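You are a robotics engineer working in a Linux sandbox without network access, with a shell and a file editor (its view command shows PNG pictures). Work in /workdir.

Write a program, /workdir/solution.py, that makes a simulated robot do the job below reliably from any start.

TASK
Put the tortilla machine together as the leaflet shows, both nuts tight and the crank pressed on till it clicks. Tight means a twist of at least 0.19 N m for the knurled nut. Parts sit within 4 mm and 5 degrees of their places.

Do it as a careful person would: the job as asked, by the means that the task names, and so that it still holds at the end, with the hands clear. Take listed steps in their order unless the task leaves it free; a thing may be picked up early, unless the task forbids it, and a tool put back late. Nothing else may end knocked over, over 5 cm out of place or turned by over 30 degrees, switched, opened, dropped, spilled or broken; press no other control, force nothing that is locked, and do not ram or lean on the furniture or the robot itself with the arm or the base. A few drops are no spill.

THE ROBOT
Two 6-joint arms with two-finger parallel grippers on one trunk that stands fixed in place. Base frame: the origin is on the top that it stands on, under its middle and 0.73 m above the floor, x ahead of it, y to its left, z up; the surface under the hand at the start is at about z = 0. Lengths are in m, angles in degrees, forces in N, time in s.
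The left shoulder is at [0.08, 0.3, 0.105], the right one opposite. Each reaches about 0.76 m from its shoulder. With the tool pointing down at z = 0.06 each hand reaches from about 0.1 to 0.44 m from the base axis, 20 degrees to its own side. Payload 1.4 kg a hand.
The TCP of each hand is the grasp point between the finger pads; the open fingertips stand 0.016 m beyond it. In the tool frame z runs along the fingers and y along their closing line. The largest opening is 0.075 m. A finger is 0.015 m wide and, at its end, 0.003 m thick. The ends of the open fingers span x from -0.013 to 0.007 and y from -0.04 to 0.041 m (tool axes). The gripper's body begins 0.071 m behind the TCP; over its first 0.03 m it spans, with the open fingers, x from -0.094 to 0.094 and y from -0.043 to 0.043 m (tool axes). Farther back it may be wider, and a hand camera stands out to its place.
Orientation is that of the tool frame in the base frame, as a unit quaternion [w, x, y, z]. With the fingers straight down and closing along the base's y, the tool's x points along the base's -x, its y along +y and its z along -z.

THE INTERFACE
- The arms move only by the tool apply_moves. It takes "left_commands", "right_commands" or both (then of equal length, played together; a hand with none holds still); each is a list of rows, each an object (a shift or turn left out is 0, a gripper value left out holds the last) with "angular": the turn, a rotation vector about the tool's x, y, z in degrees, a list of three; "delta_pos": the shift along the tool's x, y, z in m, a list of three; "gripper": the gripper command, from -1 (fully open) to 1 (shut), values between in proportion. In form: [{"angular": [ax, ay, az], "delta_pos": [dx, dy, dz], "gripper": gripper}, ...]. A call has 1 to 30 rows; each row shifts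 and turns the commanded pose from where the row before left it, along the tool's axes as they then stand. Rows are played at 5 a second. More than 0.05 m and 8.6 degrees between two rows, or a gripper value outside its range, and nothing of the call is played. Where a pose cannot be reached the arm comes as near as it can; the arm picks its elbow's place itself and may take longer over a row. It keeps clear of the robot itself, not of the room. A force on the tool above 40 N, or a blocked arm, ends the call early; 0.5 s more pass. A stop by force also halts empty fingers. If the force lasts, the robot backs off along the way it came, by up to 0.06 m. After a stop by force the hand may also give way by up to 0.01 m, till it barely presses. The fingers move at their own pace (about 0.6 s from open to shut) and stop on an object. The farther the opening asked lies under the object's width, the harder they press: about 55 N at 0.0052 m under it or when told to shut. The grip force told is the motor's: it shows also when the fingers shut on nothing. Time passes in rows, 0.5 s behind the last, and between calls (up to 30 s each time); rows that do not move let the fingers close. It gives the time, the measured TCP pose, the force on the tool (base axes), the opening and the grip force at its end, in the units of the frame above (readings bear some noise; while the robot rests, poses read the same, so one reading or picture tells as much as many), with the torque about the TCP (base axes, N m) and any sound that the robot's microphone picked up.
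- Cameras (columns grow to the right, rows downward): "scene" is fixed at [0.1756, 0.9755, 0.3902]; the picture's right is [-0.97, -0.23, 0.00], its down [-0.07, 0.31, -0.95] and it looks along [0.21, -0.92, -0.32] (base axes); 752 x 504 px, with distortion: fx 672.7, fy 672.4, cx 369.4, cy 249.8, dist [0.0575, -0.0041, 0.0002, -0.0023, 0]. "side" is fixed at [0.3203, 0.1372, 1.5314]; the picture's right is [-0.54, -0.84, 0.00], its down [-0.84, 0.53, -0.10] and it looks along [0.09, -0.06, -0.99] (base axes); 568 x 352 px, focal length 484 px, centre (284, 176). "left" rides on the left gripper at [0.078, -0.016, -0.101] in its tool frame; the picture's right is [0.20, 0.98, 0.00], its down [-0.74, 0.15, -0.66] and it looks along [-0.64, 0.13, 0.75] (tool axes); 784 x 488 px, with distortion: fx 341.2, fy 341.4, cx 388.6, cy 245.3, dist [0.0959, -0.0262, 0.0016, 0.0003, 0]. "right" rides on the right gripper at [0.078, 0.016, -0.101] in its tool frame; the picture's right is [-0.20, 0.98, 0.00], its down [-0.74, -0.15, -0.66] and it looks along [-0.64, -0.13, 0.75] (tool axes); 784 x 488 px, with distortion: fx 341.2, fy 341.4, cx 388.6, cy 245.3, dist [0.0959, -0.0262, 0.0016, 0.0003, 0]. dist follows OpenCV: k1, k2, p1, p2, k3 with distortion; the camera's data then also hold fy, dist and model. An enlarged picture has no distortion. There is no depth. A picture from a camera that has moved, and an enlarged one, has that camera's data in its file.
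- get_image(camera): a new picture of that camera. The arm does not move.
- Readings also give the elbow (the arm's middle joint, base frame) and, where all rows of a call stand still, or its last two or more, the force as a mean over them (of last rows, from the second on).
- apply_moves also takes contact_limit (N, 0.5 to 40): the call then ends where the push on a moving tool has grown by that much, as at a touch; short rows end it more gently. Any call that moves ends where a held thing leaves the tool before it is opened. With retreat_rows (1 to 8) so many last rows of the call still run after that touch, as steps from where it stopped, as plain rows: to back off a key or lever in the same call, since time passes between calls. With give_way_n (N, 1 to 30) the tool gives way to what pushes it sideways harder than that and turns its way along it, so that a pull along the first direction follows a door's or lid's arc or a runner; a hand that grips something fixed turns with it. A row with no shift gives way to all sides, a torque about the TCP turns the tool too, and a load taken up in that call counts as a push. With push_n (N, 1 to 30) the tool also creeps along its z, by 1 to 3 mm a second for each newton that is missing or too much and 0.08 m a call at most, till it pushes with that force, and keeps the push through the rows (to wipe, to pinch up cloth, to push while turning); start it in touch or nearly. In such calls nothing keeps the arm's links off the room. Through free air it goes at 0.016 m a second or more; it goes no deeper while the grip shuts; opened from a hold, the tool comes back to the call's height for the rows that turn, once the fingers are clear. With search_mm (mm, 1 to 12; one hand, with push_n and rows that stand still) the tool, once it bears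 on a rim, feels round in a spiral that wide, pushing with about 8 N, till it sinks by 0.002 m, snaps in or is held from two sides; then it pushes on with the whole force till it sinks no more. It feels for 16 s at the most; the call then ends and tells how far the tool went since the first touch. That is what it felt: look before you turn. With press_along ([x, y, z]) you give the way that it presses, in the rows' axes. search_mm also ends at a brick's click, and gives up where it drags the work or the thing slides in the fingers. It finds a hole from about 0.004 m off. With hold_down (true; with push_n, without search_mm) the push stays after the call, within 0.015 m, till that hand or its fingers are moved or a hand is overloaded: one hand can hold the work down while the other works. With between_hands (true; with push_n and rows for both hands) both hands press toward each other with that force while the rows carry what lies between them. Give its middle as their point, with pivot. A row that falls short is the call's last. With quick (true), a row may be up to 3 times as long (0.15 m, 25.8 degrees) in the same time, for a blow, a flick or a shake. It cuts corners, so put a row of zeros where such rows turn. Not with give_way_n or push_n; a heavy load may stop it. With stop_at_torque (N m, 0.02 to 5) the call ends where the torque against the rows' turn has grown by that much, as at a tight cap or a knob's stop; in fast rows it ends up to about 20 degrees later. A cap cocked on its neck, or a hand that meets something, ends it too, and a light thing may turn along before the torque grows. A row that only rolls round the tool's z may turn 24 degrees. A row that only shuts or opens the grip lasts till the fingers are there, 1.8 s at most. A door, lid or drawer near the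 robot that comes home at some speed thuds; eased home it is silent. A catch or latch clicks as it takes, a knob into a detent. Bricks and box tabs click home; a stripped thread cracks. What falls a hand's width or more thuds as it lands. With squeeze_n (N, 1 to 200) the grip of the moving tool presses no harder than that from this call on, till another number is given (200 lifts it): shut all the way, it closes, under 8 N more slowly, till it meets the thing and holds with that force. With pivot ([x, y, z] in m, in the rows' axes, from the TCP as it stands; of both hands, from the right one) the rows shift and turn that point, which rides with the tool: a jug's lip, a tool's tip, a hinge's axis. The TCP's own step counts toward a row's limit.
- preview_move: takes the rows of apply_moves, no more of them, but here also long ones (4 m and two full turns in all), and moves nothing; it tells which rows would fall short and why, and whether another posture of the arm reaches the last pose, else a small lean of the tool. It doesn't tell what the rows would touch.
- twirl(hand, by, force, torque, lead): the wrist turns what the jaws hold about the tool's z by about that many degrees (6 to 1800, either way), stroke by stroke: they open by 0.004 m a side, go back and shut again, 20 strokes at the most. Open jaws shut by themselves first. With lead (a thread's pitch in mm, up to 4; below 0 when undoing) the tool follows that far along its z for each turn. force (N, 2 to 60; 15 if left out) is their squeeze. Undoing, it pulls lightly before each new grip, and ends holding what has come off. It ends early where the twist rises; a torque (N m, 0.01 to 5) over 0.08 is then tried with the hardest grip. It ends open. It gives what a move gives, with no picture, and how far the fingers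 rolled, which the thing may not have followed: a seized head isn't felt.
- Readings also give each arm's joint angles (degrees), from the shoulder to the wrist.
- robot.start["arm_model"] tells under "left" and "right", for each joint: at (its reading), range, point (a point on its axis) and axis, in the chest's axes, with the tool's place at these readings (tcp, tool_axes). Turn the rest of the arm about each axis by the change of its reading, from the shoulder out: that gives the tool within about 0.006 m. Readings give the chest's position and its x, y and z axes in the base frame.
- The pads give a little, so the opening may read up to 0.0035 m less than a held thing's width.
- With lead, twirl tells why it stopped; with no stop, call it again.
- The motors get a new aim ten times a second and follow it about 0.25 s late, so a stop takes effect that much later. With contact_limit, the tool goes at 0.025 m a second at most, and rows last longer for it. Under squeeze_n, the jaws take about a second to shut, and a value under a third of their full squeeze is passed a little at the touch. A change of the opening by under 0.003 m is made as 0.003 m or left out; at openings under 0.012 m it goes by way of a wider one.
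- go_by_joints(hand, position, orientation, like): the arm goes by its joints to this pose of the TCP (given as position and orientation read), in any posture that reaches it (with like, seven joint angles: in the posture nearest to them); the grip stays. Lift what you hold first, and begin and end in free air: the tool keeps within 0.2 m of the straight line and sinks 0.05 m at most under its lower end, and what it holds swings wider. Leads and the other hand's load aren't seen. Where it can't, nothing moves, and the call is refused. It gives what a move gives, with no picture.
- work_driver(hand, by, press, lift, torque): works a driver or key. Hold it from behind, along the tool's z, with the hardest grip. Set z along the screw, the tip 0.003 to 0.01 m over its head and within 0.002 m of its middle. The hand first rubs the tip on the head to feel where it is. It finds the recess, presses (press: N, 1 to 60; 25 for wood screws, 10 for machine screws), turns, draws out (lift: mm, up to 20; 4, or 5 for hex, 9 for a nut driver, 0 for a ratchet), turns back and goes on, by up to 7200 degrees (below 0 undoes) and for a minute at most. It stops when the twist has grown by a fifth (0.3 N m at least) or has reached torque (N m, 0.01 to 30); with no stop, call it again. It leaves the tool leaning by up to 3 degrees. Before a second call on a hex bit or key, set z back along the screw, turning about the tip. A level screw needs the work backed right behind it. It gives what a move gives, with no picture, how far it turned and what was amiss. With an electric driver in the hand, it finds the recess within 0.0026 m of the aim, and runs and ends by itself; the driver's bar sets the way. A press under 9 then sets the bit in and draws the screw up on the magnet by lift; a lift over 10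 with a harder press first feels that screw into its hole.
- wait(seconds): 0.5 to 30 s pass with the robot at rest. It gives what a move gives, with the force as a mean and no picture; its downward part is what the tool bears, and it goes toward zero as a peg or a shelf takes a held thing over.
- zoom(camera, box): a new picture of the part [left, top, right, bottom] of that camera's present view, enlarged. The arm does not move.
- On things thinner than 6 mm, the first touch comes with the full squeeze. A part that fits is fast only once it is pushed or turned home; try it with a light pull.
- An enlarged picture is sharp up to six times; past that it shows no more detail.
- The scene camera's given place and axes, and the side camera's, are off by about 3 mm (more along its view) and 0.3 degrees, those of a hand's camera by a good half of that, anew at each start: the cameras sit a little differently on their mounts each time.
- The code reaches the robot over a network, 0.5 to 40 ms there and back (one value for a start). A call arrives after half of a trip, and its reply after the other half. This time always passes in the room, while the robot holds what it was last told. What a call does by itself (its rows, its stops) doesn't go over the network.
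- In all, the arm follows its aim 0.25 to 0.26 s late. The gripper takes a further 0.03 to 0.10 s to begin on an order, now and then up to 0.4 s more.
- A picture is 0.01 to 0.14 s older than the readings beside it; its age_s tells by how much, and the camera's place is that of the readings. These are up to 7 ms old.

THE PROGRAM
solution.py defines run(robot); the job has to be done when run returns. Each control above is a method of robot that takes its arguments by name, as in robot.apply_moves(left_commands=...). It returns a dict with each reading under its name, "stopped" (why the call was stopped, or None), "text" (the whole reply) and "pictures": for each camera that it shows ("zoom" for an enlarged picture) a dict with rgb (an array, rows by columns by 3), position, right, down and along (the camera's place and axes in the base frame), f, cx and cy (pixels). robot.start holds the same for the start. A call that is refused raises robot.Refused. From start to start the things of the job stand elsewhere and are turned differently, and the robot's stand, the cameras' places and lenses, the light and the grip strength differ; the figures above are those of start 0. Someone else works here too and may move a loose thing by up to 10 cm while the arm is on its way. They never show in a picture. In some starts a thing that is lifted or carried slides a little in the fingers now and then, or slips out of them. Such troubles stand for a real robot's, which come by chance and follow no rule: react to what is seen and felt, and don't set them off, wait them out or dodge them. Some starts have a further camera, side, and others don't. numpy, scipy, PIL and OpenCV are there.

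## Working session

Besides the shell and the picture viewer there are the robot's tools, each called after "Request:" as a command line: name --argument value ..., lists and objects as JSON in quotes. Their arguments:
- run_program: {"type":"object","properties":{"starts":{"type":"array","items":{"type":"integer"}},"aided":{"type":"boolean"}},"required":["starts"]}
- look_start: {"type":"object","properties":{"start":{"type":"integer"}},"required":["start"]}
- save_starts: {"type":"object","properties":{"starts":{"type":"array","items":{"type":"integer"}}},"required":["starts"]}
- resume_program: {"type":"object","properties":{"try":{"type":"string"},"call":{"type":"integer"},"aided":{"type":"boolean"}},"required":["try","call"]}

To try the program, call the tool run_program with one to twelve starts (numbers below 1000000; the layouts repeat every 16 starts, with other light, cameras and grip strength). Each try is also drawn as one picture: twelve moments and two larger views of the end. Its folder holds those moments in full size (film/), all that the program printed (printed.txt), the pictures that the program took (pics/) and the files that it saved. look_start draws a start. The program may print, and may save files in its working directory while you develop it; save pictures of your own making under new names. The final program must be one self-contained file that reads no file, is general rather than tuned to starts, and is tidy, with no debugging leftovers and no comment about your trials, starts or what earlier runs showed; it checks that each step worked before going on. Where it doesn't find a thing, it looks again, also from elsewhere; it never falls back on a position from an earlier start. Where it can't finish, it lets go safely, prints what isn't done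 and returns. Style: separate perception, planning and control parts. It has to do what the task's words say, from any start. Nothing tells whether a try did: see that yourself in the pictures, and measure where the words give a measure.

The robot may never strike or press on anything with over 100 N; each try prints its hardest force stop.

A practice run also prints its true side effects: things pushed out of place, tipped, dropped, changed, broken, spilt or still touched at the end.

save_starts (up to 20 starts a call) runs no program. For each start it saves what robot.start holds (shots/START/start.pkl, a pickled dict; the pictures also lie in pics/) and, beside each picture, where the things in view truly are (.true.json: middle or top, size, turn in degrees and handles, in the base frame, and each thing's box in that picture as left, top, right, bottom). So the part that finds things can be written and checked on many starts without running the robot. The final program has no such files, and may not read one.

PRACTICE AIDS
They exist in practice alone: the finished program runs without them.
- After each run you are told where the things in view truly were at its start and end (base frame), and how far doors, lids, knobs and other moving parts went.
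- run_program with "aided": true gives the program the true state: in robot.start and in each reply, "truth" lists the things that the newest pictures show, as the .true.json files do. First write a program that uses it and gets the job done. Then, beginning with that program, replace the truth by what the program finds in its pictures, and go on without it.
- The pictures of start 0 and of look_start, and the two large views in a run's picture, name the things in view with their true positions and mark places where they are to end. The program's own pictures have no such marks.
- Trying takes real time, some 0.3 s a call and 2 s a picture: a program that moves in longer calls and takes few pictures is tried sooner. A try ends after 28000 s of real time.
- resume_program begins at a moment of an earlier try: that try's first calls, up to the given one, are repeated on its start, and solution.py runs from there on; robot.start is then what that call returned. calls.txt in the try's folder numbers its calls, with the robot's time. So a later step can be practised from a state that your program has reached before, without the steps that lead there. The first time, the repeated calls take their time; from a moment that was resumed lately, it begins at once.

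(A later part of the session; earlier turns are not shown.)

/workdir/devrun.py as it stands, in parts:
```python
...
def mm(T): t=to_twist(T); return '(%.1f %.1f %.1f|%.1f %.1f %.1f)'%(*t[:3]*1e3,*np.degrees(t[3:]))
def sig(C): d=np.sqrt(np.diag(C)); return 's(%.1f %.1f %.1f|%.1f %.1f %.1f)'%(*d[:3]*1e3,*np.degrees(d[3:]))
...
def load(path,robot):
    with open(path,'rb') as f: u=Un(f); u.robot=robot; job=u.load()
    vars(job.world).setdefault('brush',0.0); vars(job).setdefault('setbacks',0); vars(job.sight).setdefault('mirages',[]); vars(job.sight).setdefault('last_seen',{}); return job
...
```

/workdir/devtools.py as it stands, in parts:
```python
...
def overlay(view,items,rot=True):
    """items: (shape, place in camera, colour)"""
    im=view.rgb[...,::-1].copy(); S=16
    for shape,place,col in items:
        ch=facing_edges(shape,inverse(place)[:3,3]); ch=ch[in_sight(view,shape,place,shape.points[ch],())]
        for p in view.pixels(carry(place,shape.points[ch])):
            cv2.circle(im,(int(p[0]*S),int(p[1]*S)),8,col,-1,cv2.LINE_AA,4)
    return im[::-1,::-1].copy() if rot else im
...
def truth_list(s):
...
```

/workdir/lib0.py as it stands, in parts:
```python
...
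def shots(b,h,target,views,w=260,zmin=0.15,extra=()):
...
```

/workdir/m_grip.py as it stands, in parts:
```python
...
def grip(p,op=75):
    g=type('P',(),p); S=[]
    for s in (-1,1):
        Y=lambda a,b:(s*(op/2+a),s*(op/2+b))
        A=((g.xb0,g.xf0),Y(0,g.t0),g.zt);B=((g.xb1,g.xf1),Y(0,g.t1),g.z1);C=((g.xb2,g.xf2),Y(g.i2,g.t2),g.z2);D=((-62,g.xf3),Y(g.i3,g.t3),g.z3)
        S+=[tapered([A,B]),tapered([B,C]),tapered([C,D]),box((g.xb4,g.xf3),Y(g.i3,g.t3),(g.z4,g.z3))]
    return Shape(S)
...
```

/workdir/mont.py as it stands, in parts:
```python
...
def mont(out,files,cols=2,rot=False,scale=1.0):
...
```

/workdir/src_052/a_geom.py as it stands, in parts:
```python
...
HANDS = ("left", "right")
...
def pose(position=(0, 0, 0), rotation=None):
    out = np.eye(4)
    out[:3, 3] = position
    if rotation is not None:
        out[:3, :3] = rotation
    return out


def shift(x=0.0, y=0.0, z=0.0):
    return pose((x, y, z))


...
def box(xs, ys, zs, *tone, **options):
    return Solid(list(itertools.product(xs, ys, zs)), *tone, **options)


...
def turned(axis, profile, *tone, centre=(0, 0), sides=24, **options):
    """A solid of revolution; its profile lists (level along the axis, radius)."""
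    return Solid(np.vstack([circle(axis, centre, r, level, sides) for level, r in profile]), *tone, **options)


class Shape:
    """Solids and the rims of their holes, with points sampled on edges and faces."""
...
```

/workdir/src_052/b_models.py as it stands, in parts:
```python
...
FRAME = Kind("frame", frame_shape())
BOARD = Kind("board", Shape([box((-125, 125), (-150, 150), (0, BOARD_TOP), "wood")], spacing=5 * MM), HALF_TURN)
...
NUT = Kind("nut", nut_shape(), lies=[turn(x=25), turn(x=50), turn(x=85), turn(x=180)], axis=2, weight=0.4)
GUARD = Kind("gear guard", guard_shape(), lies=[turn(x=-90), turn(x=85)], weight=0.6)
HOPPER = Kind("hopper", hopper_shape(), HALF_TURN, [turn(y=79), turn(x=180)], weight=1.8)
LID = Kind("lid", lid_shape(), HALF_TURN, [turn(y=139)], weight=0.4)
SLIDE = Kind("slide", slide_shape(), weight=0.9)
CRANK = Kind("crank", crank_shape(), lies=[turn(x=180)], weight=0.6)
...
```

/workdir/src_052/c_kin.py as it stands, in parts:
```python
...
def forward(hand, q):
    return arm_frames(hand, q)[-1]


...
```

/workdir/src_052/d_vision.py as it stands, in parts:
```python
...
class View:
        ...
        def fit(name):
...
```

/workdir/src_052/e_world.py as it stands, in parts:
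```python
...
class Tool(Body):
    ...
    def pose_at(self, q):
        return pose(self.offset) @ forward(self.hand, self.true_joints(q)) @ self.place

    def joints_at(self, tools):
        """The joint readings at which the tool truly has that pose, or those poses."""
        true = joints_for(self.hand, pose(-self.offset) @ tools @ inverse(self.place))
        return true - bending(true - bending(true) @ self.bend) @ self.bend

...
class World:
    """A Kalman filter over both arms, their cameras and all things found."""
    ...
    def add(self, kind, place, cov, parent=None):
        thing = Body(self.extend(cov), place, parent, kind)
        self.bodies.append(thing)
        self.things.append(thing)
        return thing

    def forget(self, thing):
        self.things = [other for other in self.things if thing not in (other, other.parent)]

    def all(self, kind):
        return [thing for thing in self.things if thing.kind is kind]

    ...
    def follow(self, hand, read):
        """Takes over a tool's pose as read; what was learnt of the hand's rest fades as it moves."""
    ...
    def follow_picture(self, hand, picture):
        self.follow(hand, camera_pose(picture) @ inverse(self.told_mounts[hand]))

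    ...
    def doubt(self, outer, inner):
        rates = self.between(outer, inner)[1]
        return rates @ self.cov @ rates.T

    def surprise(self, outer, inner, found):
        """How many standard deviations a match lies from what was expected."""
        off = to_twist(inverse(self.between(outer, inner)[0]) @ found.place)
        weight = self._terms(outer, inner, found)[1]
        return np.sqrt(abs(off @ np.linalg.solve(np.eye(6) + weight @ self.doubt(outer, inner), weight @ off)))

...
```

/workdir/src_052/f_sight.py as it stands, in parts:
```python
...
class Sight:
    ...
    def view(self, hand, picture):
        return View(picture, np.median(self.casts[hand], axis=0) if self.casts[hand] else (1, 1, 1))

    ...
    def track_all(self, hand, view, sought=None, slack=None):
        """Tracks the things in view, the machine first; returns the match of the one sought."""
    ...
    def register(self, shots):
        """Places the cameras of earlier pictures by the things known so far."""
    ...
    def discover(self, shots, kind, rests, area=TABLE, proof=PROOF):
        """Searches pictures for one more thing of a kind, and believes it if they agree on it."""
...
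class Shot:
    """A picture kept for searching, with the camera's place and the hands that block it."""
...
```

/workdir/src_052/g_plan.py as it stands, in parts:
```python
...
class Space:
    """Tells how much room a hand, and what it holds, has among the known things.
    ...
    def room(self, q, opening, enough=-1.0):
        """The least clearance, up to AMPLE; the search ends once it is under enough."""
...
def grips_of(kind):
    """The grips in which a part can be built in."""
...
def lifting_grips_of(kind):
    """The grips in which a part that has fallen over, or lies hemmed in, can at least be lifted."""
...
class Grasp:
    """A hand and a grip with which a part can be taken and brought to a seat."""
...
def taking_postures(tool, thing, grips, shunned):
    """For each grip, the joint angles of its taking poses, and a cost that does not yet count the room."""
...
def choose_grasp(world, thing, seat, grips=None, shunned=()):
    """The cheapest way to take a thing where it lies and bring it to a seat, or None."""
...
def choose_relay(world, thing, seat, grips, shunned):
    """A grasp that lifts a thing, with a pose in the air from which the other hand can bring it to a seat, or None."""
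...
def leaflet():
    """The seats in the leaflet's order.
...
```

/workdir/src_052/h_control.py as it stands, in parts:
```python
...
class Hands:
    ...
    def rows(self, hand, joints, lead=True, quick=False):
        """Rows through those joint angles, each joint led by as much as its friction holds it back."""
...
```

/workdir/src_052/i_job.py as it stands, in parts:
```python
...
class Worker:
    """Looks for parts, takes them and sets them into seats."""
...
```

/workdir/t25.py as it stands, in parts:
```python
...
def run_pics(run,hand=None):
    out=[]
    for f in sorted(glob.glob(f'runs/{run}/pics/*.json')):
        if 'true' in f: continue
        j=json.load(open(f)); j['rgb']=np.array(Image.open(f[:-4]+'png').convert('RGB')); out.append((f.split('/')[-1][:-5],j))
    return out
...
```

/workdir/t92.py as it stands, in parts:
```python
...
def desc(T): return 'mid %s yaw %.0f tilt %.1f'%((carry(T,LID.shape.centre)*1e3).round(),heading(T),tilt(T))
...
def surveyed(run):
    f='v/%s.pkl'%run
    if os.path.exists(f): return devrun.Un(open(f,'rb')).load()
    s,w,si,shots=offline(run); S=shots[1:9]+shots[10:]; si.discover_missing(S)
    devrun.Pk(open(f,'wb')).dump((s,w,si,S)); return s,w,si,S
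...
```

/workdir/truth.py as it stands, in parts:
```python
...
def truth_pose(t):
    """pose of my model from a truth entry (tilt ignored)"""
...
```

View /workdir/v/a.jpg

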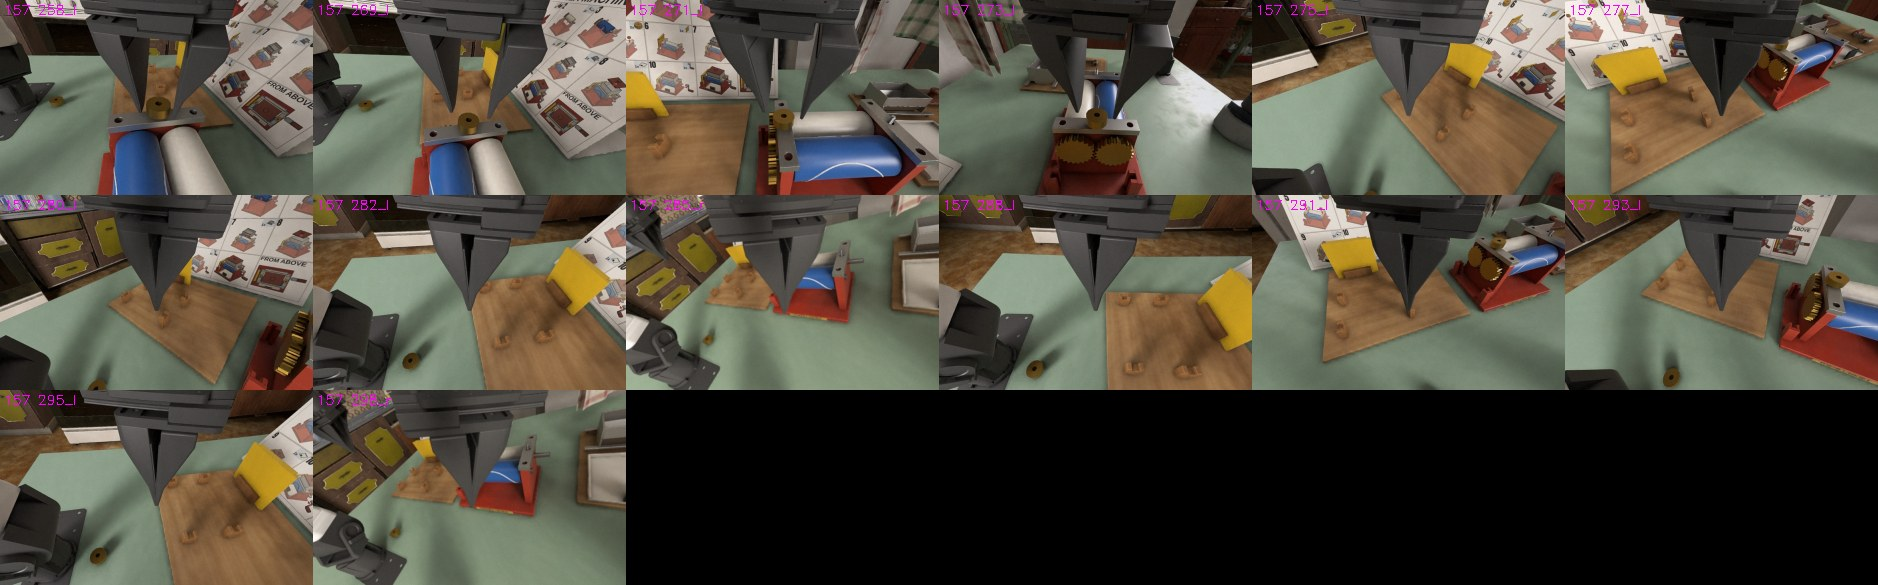

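```bash
cd /workdir && cat > t93.py <<'EOF'
"""planner: nut near the arm's foot"""
from devrun import *
import dl
def world(s,where):
    st=dict(pickle.load(open(f'shots/{s}/start.pkl','rb'))); w=World(st)
    for h in HANDS: w.follow(h,forward(h,Worker.PARK)); w.tools[h].opening=0.0
    for t in truth_list(s):
        kt=truth_pose(t)
        if kt and kt[0] in (FRAME,BOARD,GUARD,HOPPER,LID,SLIDE,CRANK): w.add(kt[0],kt[1],World.FLOOR)
    fr=w.all(FRAME)[0]; seats=leaflet()
    for seat in seats[:5]: w.add(seat.kind,seat.home,World.FLOOR,fr)
    return w,w.add(NUT,shift(*where)@NUT.rests[0],World.FLOOR),seats[5]
if __name__=='__main__':
    w,nut,seat=world(13,(0.136,0.291)); print(mm(nut.pose))
    for name,grips in (('final',grips_of(NUT)),('lift',lifting_grips_of(NUT))):
      for h,tool in w.tools.items():
        joints,costs=taking_postures(tool,nut,grips,()); ok=np.flatnonzero(np.isfinite(costs)); print(name,h,len(grips),'reachable',len(ok))
        sp=Space(w,h,without=[nut],alone=True); rows=[]
        for k in ok:
            g=grips[k]; rooms=[sp.room(q,g.width+Grasp.SPARE) for q in joints[k]]
            rows.append((min(rooms),k,rooms))
        for r,k,rooms in sorted(rows,reverse=True)[:6]:
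            T=tool.pose_at(joints[k][0]); print('  ',k,'cost %.1f'%costs[k],np.array(rooms)*1e3,'z',T[:3,2],'x',T[:3,0],'q',joints[k][0].round())
    t=time.time(); print(choose_grasp(w,nut,seat),time.time()-t); t=time.time(); print(choose_relay(w,nut,seat,lifting_grips_of(NUT),()),time.time()-t)
EOF
time python t93.py; grep -n "def truth_pose" -A22 devtools.py truth.py | head -40; sed -n 285,352p src/g_plan.py
```

```text
(136.0 291.0 0.0|0.0 0.0 0.0)
final left 1080 reachable 247
   553 cost 0.8 [-6.56 -2.3  12.   10.04] z [-0.64  0.07 -0.77] x [-0.76  0.08  0.64] q [  6.  17. 133.  70.  90.   0.]
   625 cost 0.8 [-6.56 -2.3  12.    5.38] z [-0.64 -0.07 -0.77] x [-0.76 -0.08  0.64] q [ -2.  16. 134.  70.  87.   3.]
   481 cost 0.8 [-6.56 -2.3  12.    5.58] z [-0.61  0.2  -0.77] x [-0.73  0.24  0.64] q [ 14.  17. 134.  70.  92.  -3.]
   697 cost 0.8 [-6.56 -2.3  12.    0.92] z [-0.61 -0.2  -0.77] x [-0.73 -0.24  0.64] q [-10.  16. 135.  69.  85.   7.]
   427 cost 0.8 [-6.56 -2.3  12.    1.57] z [-0.56  0.32 -0.77] x [-0.66  0.38  0.64] q [ 22.  16. 135.  69.  95.  -6.]
   355 cost 0.8 [-7.9  -1.37 -3.78 -1.88] z [-0.48  0.43 -0.77] x [-0.57  0.51  0.64] q [ 30.  15. 136.  69.  98.  -9.]
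final right 1080 reachable 25
   311 cost 3.5 [-29.66 -19.53  -0.38 -22.66] z [-0.47  0.47 -0.75] x [ 0.57 -0.48 -0.66] q [ 76.  68.  28.  60.  55. -55.]
   1050 cost 0.7 [-29.75 -29.78 -29.9  -29.8 ] z [ 0.1   0.49 -0.87] x [-0.18 -0.85 -0.5 ] q [83. 63. 35. 52. 93.  4.]
   1049 cost 0.8 [-30.06 -29.8  -29.22 -29.94] z [ 0.13  0.63 -0.77] x [-0.16 -0.75 -0.64] q [83. 49. 66. 25. 93.  4.]
   23 cost 0.8 [-30.92 -30.85 -24.16 -30.15] z [ 0.    0.64 -0.77] x [ 0.   -0.77 -0.64] q [82. 49. 65. 26. 85. -7.]
   24 cost 0.7 [-30.69 -30.54 -29.5  -30.99] z [ 0.    0.5  -0.87] x [ 0.   -0.87 -0.5 ] q [82. 64. 34. 53. 86. -7.]
   428 cost 6.3 [-32.74 -23.   -11.27  -7.23] z [-0.66  0.45 -0.61] x [-0.57  0.24  0.79] q [ 67.  77.  29.  60.  39. 101.]
lift left 2160 reachable 488
   1633 cost 0.8 [-4.64 -0.38 12.   11.6 ] z [-0.64  0.07 -0.77] x [-0.76  0.08  0.64] q [  6.  17. 133.  70.  90.   0.]
   1705 cost 0.8 [-4.64 -0.38 12.    6.97] z [-0.64 -0.07 -0.77] x [-0.76 -0.08  0.64] q [ -2.  16. 133.  70.  87.   3.]
   1507 cost 0.8 [-5.51 -0.38 12.    3.13] z [-0.56  0.32 -0.77] x [-0.66  0.38  0.64] q [ 22.  16. 134.  70.  95.  -6.]
   1435 cost 0.8 [-5.99 -0.94 -4.9  -0.45] z [-0.48  0.43 -0.77] x [-0.57  0.51  0.64] q [ 30.  15. 135.  69.  98.  -9.]
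   1849 cost 0.8 [-5.99 -0.38 12.   -1.53] z [-0.56 -0.32 -0.77] x [-0.66 -0.38  0.64] q [-18.  15. 136.  69.  82.  10.]
   1561 cost 0.8 [-6.09 -0.38 12.    7.19] z [-0.61  0.2  -0.77] x [-0.73  0.24  0.64] q [ 14.  16. 133.  70.  92.  -3.]
lift right 2160 reachable 51
   1391 cost 3.5 [-28.1  -17.92   1.23 -21.01] z [-0.47  0.47 -0.75] x [ 0.57 -0.48 -0.66] q [ 75.  68.  28.  60.  55. -56.]
   311 cost 3.5 [-29.66 -19.53  -0.38 -22.66] z [-0.47  0.47 -0.75] x [ 0.57 -0.48 -0.66] q [ 76.  68.  28.  60.  55. -55.]
   1050 cost 0.7 [-29.75 -29.78 -29.9  -29.8 ] z [ 0.1   0.49 -0.87] x [-0.18 -0.85 -0.5 ] q [83. 63. 35. 52. 93.  4.]
   2130 cost 0.7 [-29.93 -29.72 -29.83 -29.73] z [ 0.1   0.49 -0.87] x [-0.18 -0.85 -0.5 ] q [83. 63. 35. 52. 93.  4.]
   2129 cost 0.8 [-29.97 -29.93 -28.61 -29.85] z [ 0.13  0.63 -0.77] x [-0.16 -0.75 -0.64] q [83. 49. 66. 25. 93.  4.]
   1049 cost 0.8 [-30.06 -29.8  -29.22 -29.94] z [ 0.13  0.63 -0.77] x [-0.16 -0.75 -0.64] q [83. 49. 66. 25. 93.  4.]
None 0.1787092685699463
None 0.3091905117034912
truth.py:2:def truth_pose(t):
truth.py-3-    """pose of my model from a truth entry (tilt ignored)"""
truth.py-4-    n=t['name']; c=np.array(t['centre']); y=t.get('yaw',0)
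truth.py-5-    tab={'tortilla machine frame':(FRAME,90),'white roller':(WHITE,180),'blue roller':(BLUE,180),'bearing bar':(BAR,90),'gear guard':(GUARD,90),
truth.py-6-         'dough hopper':(HOPPER,90),'hopper lid':(LID,90),'tortilla slide':(SLIDE,90),'knurled nut':(NUT,0),'machine crank':(CRANK,0),'parts board':(BOARD,90)}
truth.py-7-    if n not in tab: return None,None
truth.py-8-    k,d=tab[n]
truth.py-9-    if k is BOARD: c[2]=0.004
truth.py-10-    return k,pose(c)@turn(z=y+d)@pose(-k.shape.centre)
        "gear guard": lambda: [pinches((x, -6, 96.85), EZ, 3.5, depth, (3 - depth) / 2)
                               for x in (-25, 0, 25) for depth in (3, 1.5, 0)]
        + [pinches((x, 0, z), EY, 4, 7) for x in (-47, 0, 47) for z in (6, 45, 85)],
        "hopper": lambda: [pinches((side * 40, y, 9.5), EX, 10, 1, abs(y) / 30) for side in SIDES for y in (-56, 56)],
        "lid": lambda: [pinches((0, 0, 4), EX, 66, 3)]
        + [pinches(point, EZ, 12, 9) for side in SIDES for point in ((side * 28, 0, 6), (0, side * 42, 6))],
        "crank": lambda: [round_pinches((52.2, -52, 0), 1, 20, 4)],
    })


def pokes(kind, point, direction):
    """Poses of the shut fingers, in a part's axes, whose tips push on a point (mm)."""
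    aside = unit(np.cross(direction, EZ if abs(direction[2]) < 0.9 else EX))
    straight = pose(rotation=np.c_[aside, np.cross(direction, aside), direction])
    tips, grips = hand_points(0.0)[0], []
    for slant, bearing, roll in itertools.product((20, 35, 47, 58, 68), range(0, 360, 20), range(0, 360, 30)):
        place = straight @ turn(z=bearing) @ turn(y=slant) @ turn(z=roll - bearing)
        points = carry(place, tips)
        foremost = points[(points @ direction > np.max(points[tips[:, 2] > 0] @ direction) - MM) & (tips[:, 2] > 0)]
        grip = Grip(pose(np.array(point) * MM - foremost.mean(axis=0)) @ place, 0.0, (slant / 45) ** 2)
        if clear_of_part(kind, grip, 0.0, -1.2 * MM):
            grips.append(grip)
    return grips


class Seat:
    """Where a part goes in the machine's axes, and how it gets there.

    It comes in against way_out, halts for a look at each of the stops, and is let go within the early range.
    It may be off by the play, is lined up to within the aim, and counts as in when it stops no more than short.
    The variants are the poses that count as the same, each with its cost. The seat lies where
    the parts in the bearing seats have come to lie; a part is driven on from it to its home.
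    """

    def __init__(self, name, kind, place, stops, way_out=EZ, early=(0, 0), variants=None, home=(0, 0, 0), bearers=(),
                 play=2.0, aim=1.0, short=None, nudge=(0, 0, 0), snaps=False):
        self.name, self.kind, self.place, self.bearers, self.snaps = name, kind, place, bearers, snaps
        self.play, self.aim, self.short, self.nudge = play * MM, aim * MM, (short or play) * MM, np.array(nudge) * MM
        self.stops, self.way_out, self.early = np.array(stops) * MM, np.array(way_out, float), np.array(early) * MM
        self.variants = variants or [(same, 0.0) for same in kind.same]
        self.home, self.part, self.done, self.tries = at(*home) @ place, None, False, 0

    def lie(self):
        """The pose of the part that is in this seat; of those that look the same, the one most like its home."""
        return nearest_twin(self.kind, self.part.place, self.home)

    def offset(self):
        """The level shift and turn by which the bearing parts together lie off their homes."""
        if not self.bearers or not all(seat.part for seat in self.bearers):
            return np.eye(4)
        return level_fit(np.vstack([carry(seat.home, seat.kind.shape.corners) for seat in self.bearers]),
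                         np.vstack([carry(seat.lie(), seat.kind.shape.corners) for seat in self.bearers]))

    def pose(self, frame, variant, height=0.0):
        return frame.pose @ self.offset() @ pose(self.way_out * height) @ self.place @ variant

    def only(self, place, like, way_out):
        """A seat at that place, for the part that is already here, turned the way it is."""
        return Seat(self.name, self.kind, place, (10,), way_out, variants=[(inverse(place) @ like, 0.0)],
                    bearers=self.bearers)


def leaned(tool, poses, pivots, most):
    """The poses, tipped outward about a point, or each about its own, by as little as brings them into reach."""
    pivots, out = np.broadcast_to(pivots, (len(poses), 3)), poses.copy()
    axis = unit(np.cross(pivots.mean(axis=0) - arm_base(tool.hand), EZ))
    for angle in np.linspace(most, 0, 5):
        tipped = turn(*angle * axis) @ poses
real	0m3.553s
user	0m3.853s
sys	0m0.085s
```

```bash
cd /workdir && python - <<'EOF'
import cv2,numpy as np
a=cv2.imread('runs/053_start157/pics/285_right.png')[::-1,::-1][250:488,0:300]; b=cv2.imread('runs/053_start157/pics/295_left.png')[::-1,::-1][250:488,0:300]
import glob
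c=cv2.imread('runs/053_start157/pics/000_scene.png'); c=cv2.resize(c,(1065,714))
cv2.imwrite('v/a.jpg',np.vstack([np.hstack([cv2.resize(x,None,fx=2.5,fy=2.5,interpolation=cv2.INTER_CUBIC) for x in (a,b)]),np.pad(c,((0,0),(0,435),(0,0)))]))
EOF
```

```text
(no output)
```

View /workdir/v/a.jpg

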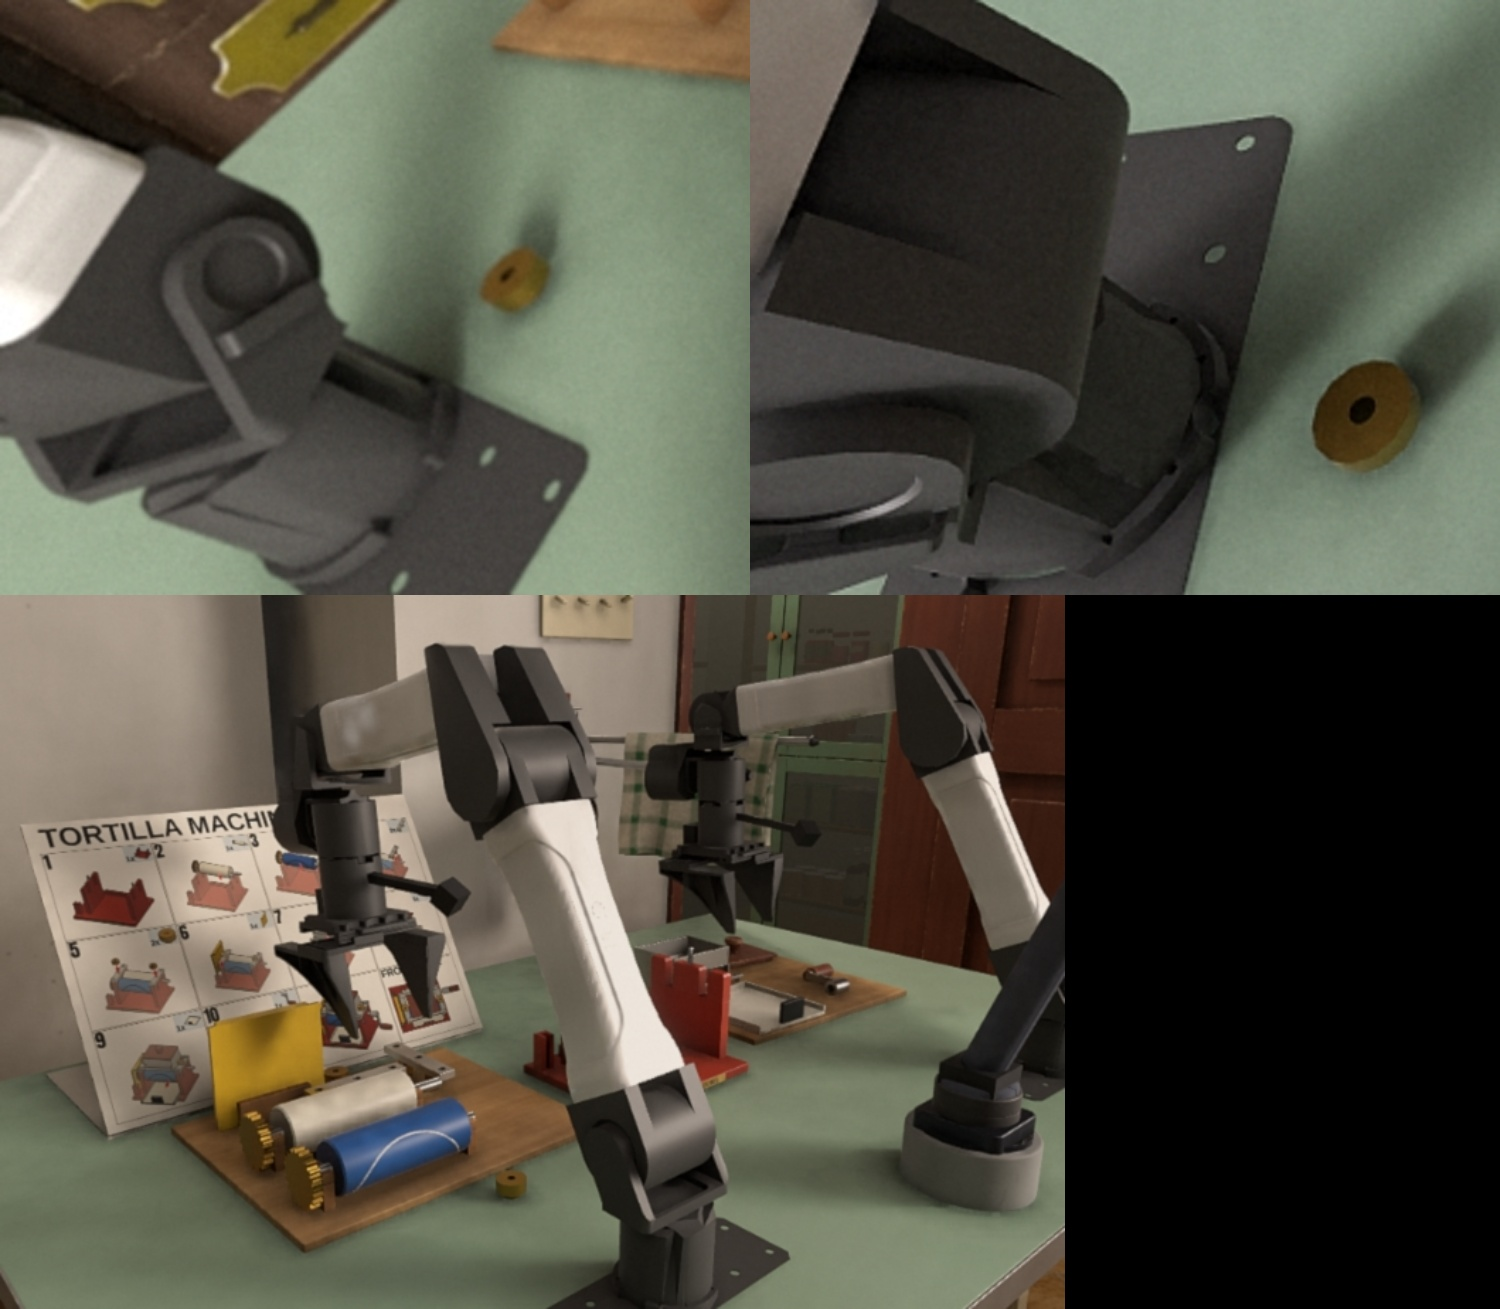

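```bash
cd /workdir && cat > t94.py <<'EOF'
from t93 import *
def show(where,verbose):
    w,nut,seat=world(13,where); h='left'; tool=w.tools[h]; grips=grips_of(NUT)
    joints,costs=taking_postures(tool,nut,grips,()); ok=np.flatnonzero(np.isfinite(costs))
    sp=Space(w,h,without=[nut],alone=True); rows=[]
    for k in ok:
        g=grips[k]; rooms=[sp.room(q,g.width+Grasp.SPARE) for q in joints[k]]; rows.append((min(rooms),k,rooms))
    for r,k,rooms in sorted(rows,reverse=True)[:verbose]:
        T=tool.pose_at(joints[k][0]); print('  ',k,'cost %.1f'%costs[k],np.array(rooms)*1e3,'z',T[:3,2],'x',T[:3,0],'q',joints[k][0].round())
    g=choose_grasp(w,nut,seat); print(where,g and (g.hand,round(g.cost,1),tool.joints_at(nut.pose@g.grip.place).round()))
P=[(0.136,0.291),(0.15,0.291),(0.165,0.3),(0.18,0.3),(0.13,0.25),(0.13,0.22),(0.13,0.36),(0.12,0.3)]
for p in P: show(p,0)
dl.ARM_FOOT=Shape([box((-38,38),(-102,102),(0,6)),turned(2,[(0,40),(58,40)],sides=12),turned(2,[(58,62),(160,62)],sides=12)],spacing=0.1)
print('slim')
for p in P: show(p,8 if p is P[0] else 0)
EOF
cat > t95.py <<'EOF'
"""close looks at the lid"""
from t92 import *
def close(a):
    run,far,near=a; s,w,si,S=surveyed(run); P=dict(run_pics(run)); shots=[]; out=[]; ims=[]
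    for lid in w.all(LID): out.append('survey '+desc(lid.pose)+str(lid.doubtful)); w.forget(lid)
    for n in far:
        p=P['%d_right'%n]; w.follow_picture('right',p); view=si.view('right',p); si.track_all('right',view); shots.append(Shot(si,'right',view))
    t=si.discover(shots,LID,LID.rests,proof=-9); si.register(shots); out.append('found '+desc(t.pose)+devrun.sig(w.doubt(None,t)))
    w.tools['right'].opening=0.0394
    for n in near:
        p=P['%d_right'%n]; w.follow_picture('right',p); view=si.view('right',p)
        for name,slack in (('none',None),('moved',Worker.MOVED),('tilt',Worker.MOVED+Worker.UNSURE)):
            f=si.fit('right',view,t,slack); out.append(' %d %s merit %.2f sup %.2f tint %.2f clut %.2f len %.0f reach %d sur %.1f %s'%(n,name,f.merit,f.support,f.tint,f.clutter,f.length,f.reach,w.surprise(w.cameras['right'],t,f),desc(w.cameras['right'].pose@f.place)))
        ims.append(cv2.resize(overlay(view,[(LID.shape,f.place,(0,255,0))])[250:460,220:570],None,fx=1.7,fy=1.7))
    mont('v/%s.jpg'%run[-3:],ims,4,scale=1); return run+'\n'+'\n'.join(out)
if __name__=='__main__':
    with Pool(2) as p:
        for l in p.imap(close,[('052_start151',(420,423,425),(415,417,427,429)),('053_start162',(422,424,426),(420,)),('052_start146',(418,420,422),(416,424,426))]): print(l,flush=True)
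EOF
python t94.py; time python t95.py; sed -n 219,252p src/d_vision.py
```

```text
(0.136, 0.291) None
(0.15, 0.291) None
(0.165, 0.3) ('left', np.float64(2.1), array([ 38., -13., 147.,  61., 103., -38.]))
(0.18, 0.3) ('left', np.float64(1.6), array([-10., -34., 151.,  62.,  70., -88.]))
(0.13, 0.25) None
(0.13, 0.22) ('left', np.float64(2.0), array([ 86., -12., 147.,  61., 103., -38.]))
(0.13, 0.36) None
(0.12, 0.3) None
slim
   553 cost 0.8 [-6.56 -2.3  12.   12.  ] z [-0.64  0.07 -0.77] x [-0.76  0.08  0.64] q [  6.  17. 133.  70.  90.   0.]
   625 cost 0.8 [-6.56 -2.3  12.   11.78] z [-0.64 -0.07 -0.77] x [-0.76 -0.08  0.64] q [ -2.  16. 134.  70.  87.   3.]
   481 cost 0.8 [-6.56 -2.3  12.   11.78] z [-0.61  0.2  -0.77] x [-0.73  0.24  0.64] q [ 14.  17. 134.  70.  92.  -3.]
   697 cost 0.8 [-6.56 -2.3  12.    9.04] z [-0.61 -0.2  -0.77] x [-0.73 -0.24  0.64] q [-10.  16. 135.  69.  85.   7.]
   427 cost 0.8 [-6.56 -2.3  12.    8.74] z [-0.56  0.32 -0.77] x [-0.66  0.38  0.64] q [ 22.  16. 135.  69.  95.  -6.]
   355 cost 0.8 [-7.9  -1.37 -3.78  5.75] z [-0.48  0.43 -0.77] x [-0.57  0.51  0.64] q [ 30.  15. 136.  69.  98.  -9.]
   769 cost 0.8 [-7.9  -2.3  12.    5.75] z [-0.56 -0.32 -0.77] x [-0.66 -0.38  0.64] q [-18.  15. 136.  69.  82.  10.]
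   841 cost 0.8 [-8.3  -1.37 12.    3.02] z [-0.48 -0.43 -0.77] x [-0.57 -0.51  0.64] q [-26.  13. 138.  68.  80.  13.]
(0.136, 0.291) None
(0.15, 0.291) None
(0.165, 0.3) ('left', np.float64(2.1), array([ 38., -13., 147.,  61., 103., -38.]))
(0.18, 0.3) ('left', np.float64(1.6), array([-10., -34., 151.,  62.,  70., -88.]))
(0.13, 0.25) None
(0.13, 0.22) ('left', np.float64(2.0), array([ 86., -12., 147.,  61., 103., -38.]))
(0.13, 0.36) None
(0.12, 0.3) None
052_start151
survey mid [ 501. -368.   23.] yaw 158 tilt 12.4False
found mid [ 498. -367.   26.] yaw -22 tilt 12.5s(3.7 3.4 1.0|0.3 0.3 0.5)
 415 none merit 0.43 sup 0.59 tint 0.52 clut 0.00 len 1621 reach 13 sur 3.1 mid [ 500. -364.   26.] yaw -22 tilt 11.9
 415 moved merit 0.43 sup 0.59 tint 0.52 clut 0.00 len 1620 reach 32 sur 3.1 mid [ 500. -364.   26.] yaw -21 tilt 11.9
 415 tilt merit 0.43 sup 0.59 tint 0.52 clut 0.00 len 1614 reach 47 sur 3.1 mid [ 500. -364.   26.] yaw -21 tilt 11.9
 417 none merit 0.33 sup 0.58 tint 0.38 clut 0.00 len 1880 reach 15 sur 3.3 mid [ 501. -363.   25.] yaw -21 tilt 12.0
 417 moved merit 0.33 sup 0.59 tint 0.38 clut 0.00 len 1877 reach 34 sur 3.4 mid [ 501. -363.   25.] yaw -21 tilt 12.0
 417 tilt merit 0.33 sup 0.59 tint 0.38 clut 0.00 len 1877 reach 53 sur 3.4 mid [ 501. -363.   25.] yaw -21 tilt 12.0
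 427 none merit 0.44 sup 0.58 tint 0.54 clut 0.00 len 1608 reach 13 sur 2.3 mid [ 500. -365.   26.] yaw -22 tilt 12.1
 427 moved merit 0.44 sup 0.58 tint 0.54 clut 0.00 len 1605 reach 18 sur 2.4 mid [ 500. -365.   26.] yaw -22 tilt 12.0
 427 tilt merit 0.44 sup 0.58 tint 0.54 clut 0.00 len 1610 reach 47 sur 2.4 mid [ 500. -365.   26.] yaw -22 tilt 12.0
 429 none merit 0.32 sup 0.59 tint 0.36 clut 0.00 len 1888 reach 16 sur 3.1 mid [ 501. -364.   26.] yaw -21 tilt 12.0
 429 moved merit 0.32 sup 0.59 tint 0.36 clut 0.00 len 1888 reach 35 sur 3.1 mid [ 501. -364.   25.] yaw -21 tilt 12.0
 429 tilt merit 0.32 sup 0.59 tint 0.36 clut 0.00 len 1888 reach 25 sur 3.1 mid [ 501. -364.   25.] yaw -21 tilt 12.0
053_start162
found mid [ 514. -280.   24.] yaw 71 tilt 7.7s(3.4 3.4 0.7|0.2 0.3 0.4)
 420 none merit 0.48 sup 0.62 tint 0.56 clut 0.02 len 1484 reach 15 sur 3.3 mid [ 514. -276.   24.] yaw 71 tilt 7.3
 420 moved merit 0.48 sup 0.62 tint 0.56 clut 0.02 len 1499 reach 20 sur 3.3 mid [ 514. -276.   24.] yaw 71 tilt 7.3
 420 tilt merit 0.48 sup 0.63 tint 0.56 clut 0.02 len 1500 reach 53 sur 3.3 mid [ 514. -276.   24.] yaw 71 tilt 7.3
052_start146
survey mid [ 523. -279.   25.] yaw 70 tilt 5.8False
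found mid [ 527. -280.   24.] yaw 71 tilt 7.5s(3.4 3.4 0.8|0.2 0.3 0.4)
 416 none merit 0.27 sup 0.34 tint 0.59 clut 0.03 len 1352 reach 14 sur 2.7 mid [ 531. -282.   26.] yaw 72 tilt 7.5
 416 moved merit 0.47 sup 0.62 tint 0.55 clut 0.03 len 1367 reach 35 sur 4.8 mid [ 527. -281.   33.] yaw 71 tilt 7.3
 416 tilt merit 0.47 sup 0.62 tint 0.54 clut 0.01 len 1376 reach 49 sur 4.8 mid [ 527. -281.   33.] yaw 71 tilt 7.3
 424 none merit 0.71 sup 0.71 tint 0.77 clut 0.00 len 1440 reach 13 sur 3.3 mid [ 527. -281.   29.] yaw 71 tilt 7.3
 424 moved merit 0.71 sup 0.71 tint 0.77 clut 0.00 len 1443 reach 41 sur 3.3 mid [ 527. -281.   29.] yaw 71 tilt 7.4
 424 tilt merit 0.71 sup 0.71 tint 0.77 clut 0.00 len 1443 reach 53 sur 3.3 mid [ 527. -281.   29.] yaw 71 tilt 7.4
 426 none merit 0.59 sup 0.69 tint 0.62 clut 0.00 len 1619 reach 16 sur 4.1 mid [ 526. -284.   29.] yaw 71 tilt 7.2
 426 moved merit 0.59 sup 0.69 tint 0.62 clut 0.00 len 1619 reach 23 sur 4.1 mid [ 526. -284.   29.] yaw 71 tilt 7.2
 426 tilt merit 0.59 sup 0.69 tint 0.62 clut 0.00 len 1619 reach 27 sur 4.1 mid [ 526. -284.   29.] yaw 71 tilt 7.2
    found = Match(place)
    found.knowledge, found.pull = knowledge, rates.T @ (weights * (offsets - rates @ twist))
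    found.support = np.average(edges.pair(twist, 0.7)[1], weights=edges.size)
    found.length, found.reach = edges.size.sum(), widest
    up = view.up @ place[:3, :3]
    spots = facing_spots(shape, inverse(place)[:3, 3], up)
    spots = spots[in_sight(view, shape, place, shape.spots[spots], covers)]
    cells = rows, columns = view.cells(carry(place, shape.spots[spots]))
    names, which = np.unique(shape.spot_tones[spots], return_inverse=True)
    fits = np.maximum(view.tones(names, cells)[which, np.arange(len(spots))],
                      known * 0.65 * ramp(view.lab[cells][:, 0], 28, 12))
    telling = np.where(shape.spot_tones[spots] == "black", 20.0, 1.0)
    found.tint = max(np.average(fits, weights=telling) if len(fits) > 3 else 0.6,
                     known * 0.6 * ramp(found.support, 0.58, 0.74) * ramp(found.length, 150, 350))
    inner = np.linalg.norm(np.c_[columns, rows][:, None] - edges.pixels, axis=2).min(axis=1, initial=99) > 3.5
    inner &= (shape.spot_tones[spots] != "steel") | (np.abs(shape.spot_normals[spots]).max(axis=1) > 0.999)
    found.clutter = np.sum(ramp(view.slope(cells)[inner], 2, 4)) / (inner.sum() + 3)
    return found


@functools.lru_cache(maxsize=None)
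def sketch(shape, bearing, rise, edge_count=56, spot_count=16, up=(0, 0, 1)):
    """A few edge samples and spots that show when the shape is seen from that direction."""
    bearing, rise = np.radians([bearing, rise])
    eye = shape.centre + 0.3 * np.array([np.cos(bearing) * np.cos(rise), np.sin(bearing) * np.cos(rise), np.sin(rise)])
    edges, spots = facing_edges(shape, eye), facing_spots(shape, eye, up)
    edges, spots = edges[~shape.hides(eye, shape.points[edges])], spots[~shape.hides(eye, shape.spots[spots])]
    if not len(spots):
        spots = np.flatnonzero(shape.spot_tones != "")
    lengths = np.cumsum(shape.length[edges])
    return (edges[np.searchsorted(lengths, (np.arange(edge_count) + 0.5) / edge_count * lengths[-1])],
            spots[np.arange(spot_count) * len(spots) // spot_count])


real	1m26.970s
user	1m40.132s
sys	0m0.716s
```

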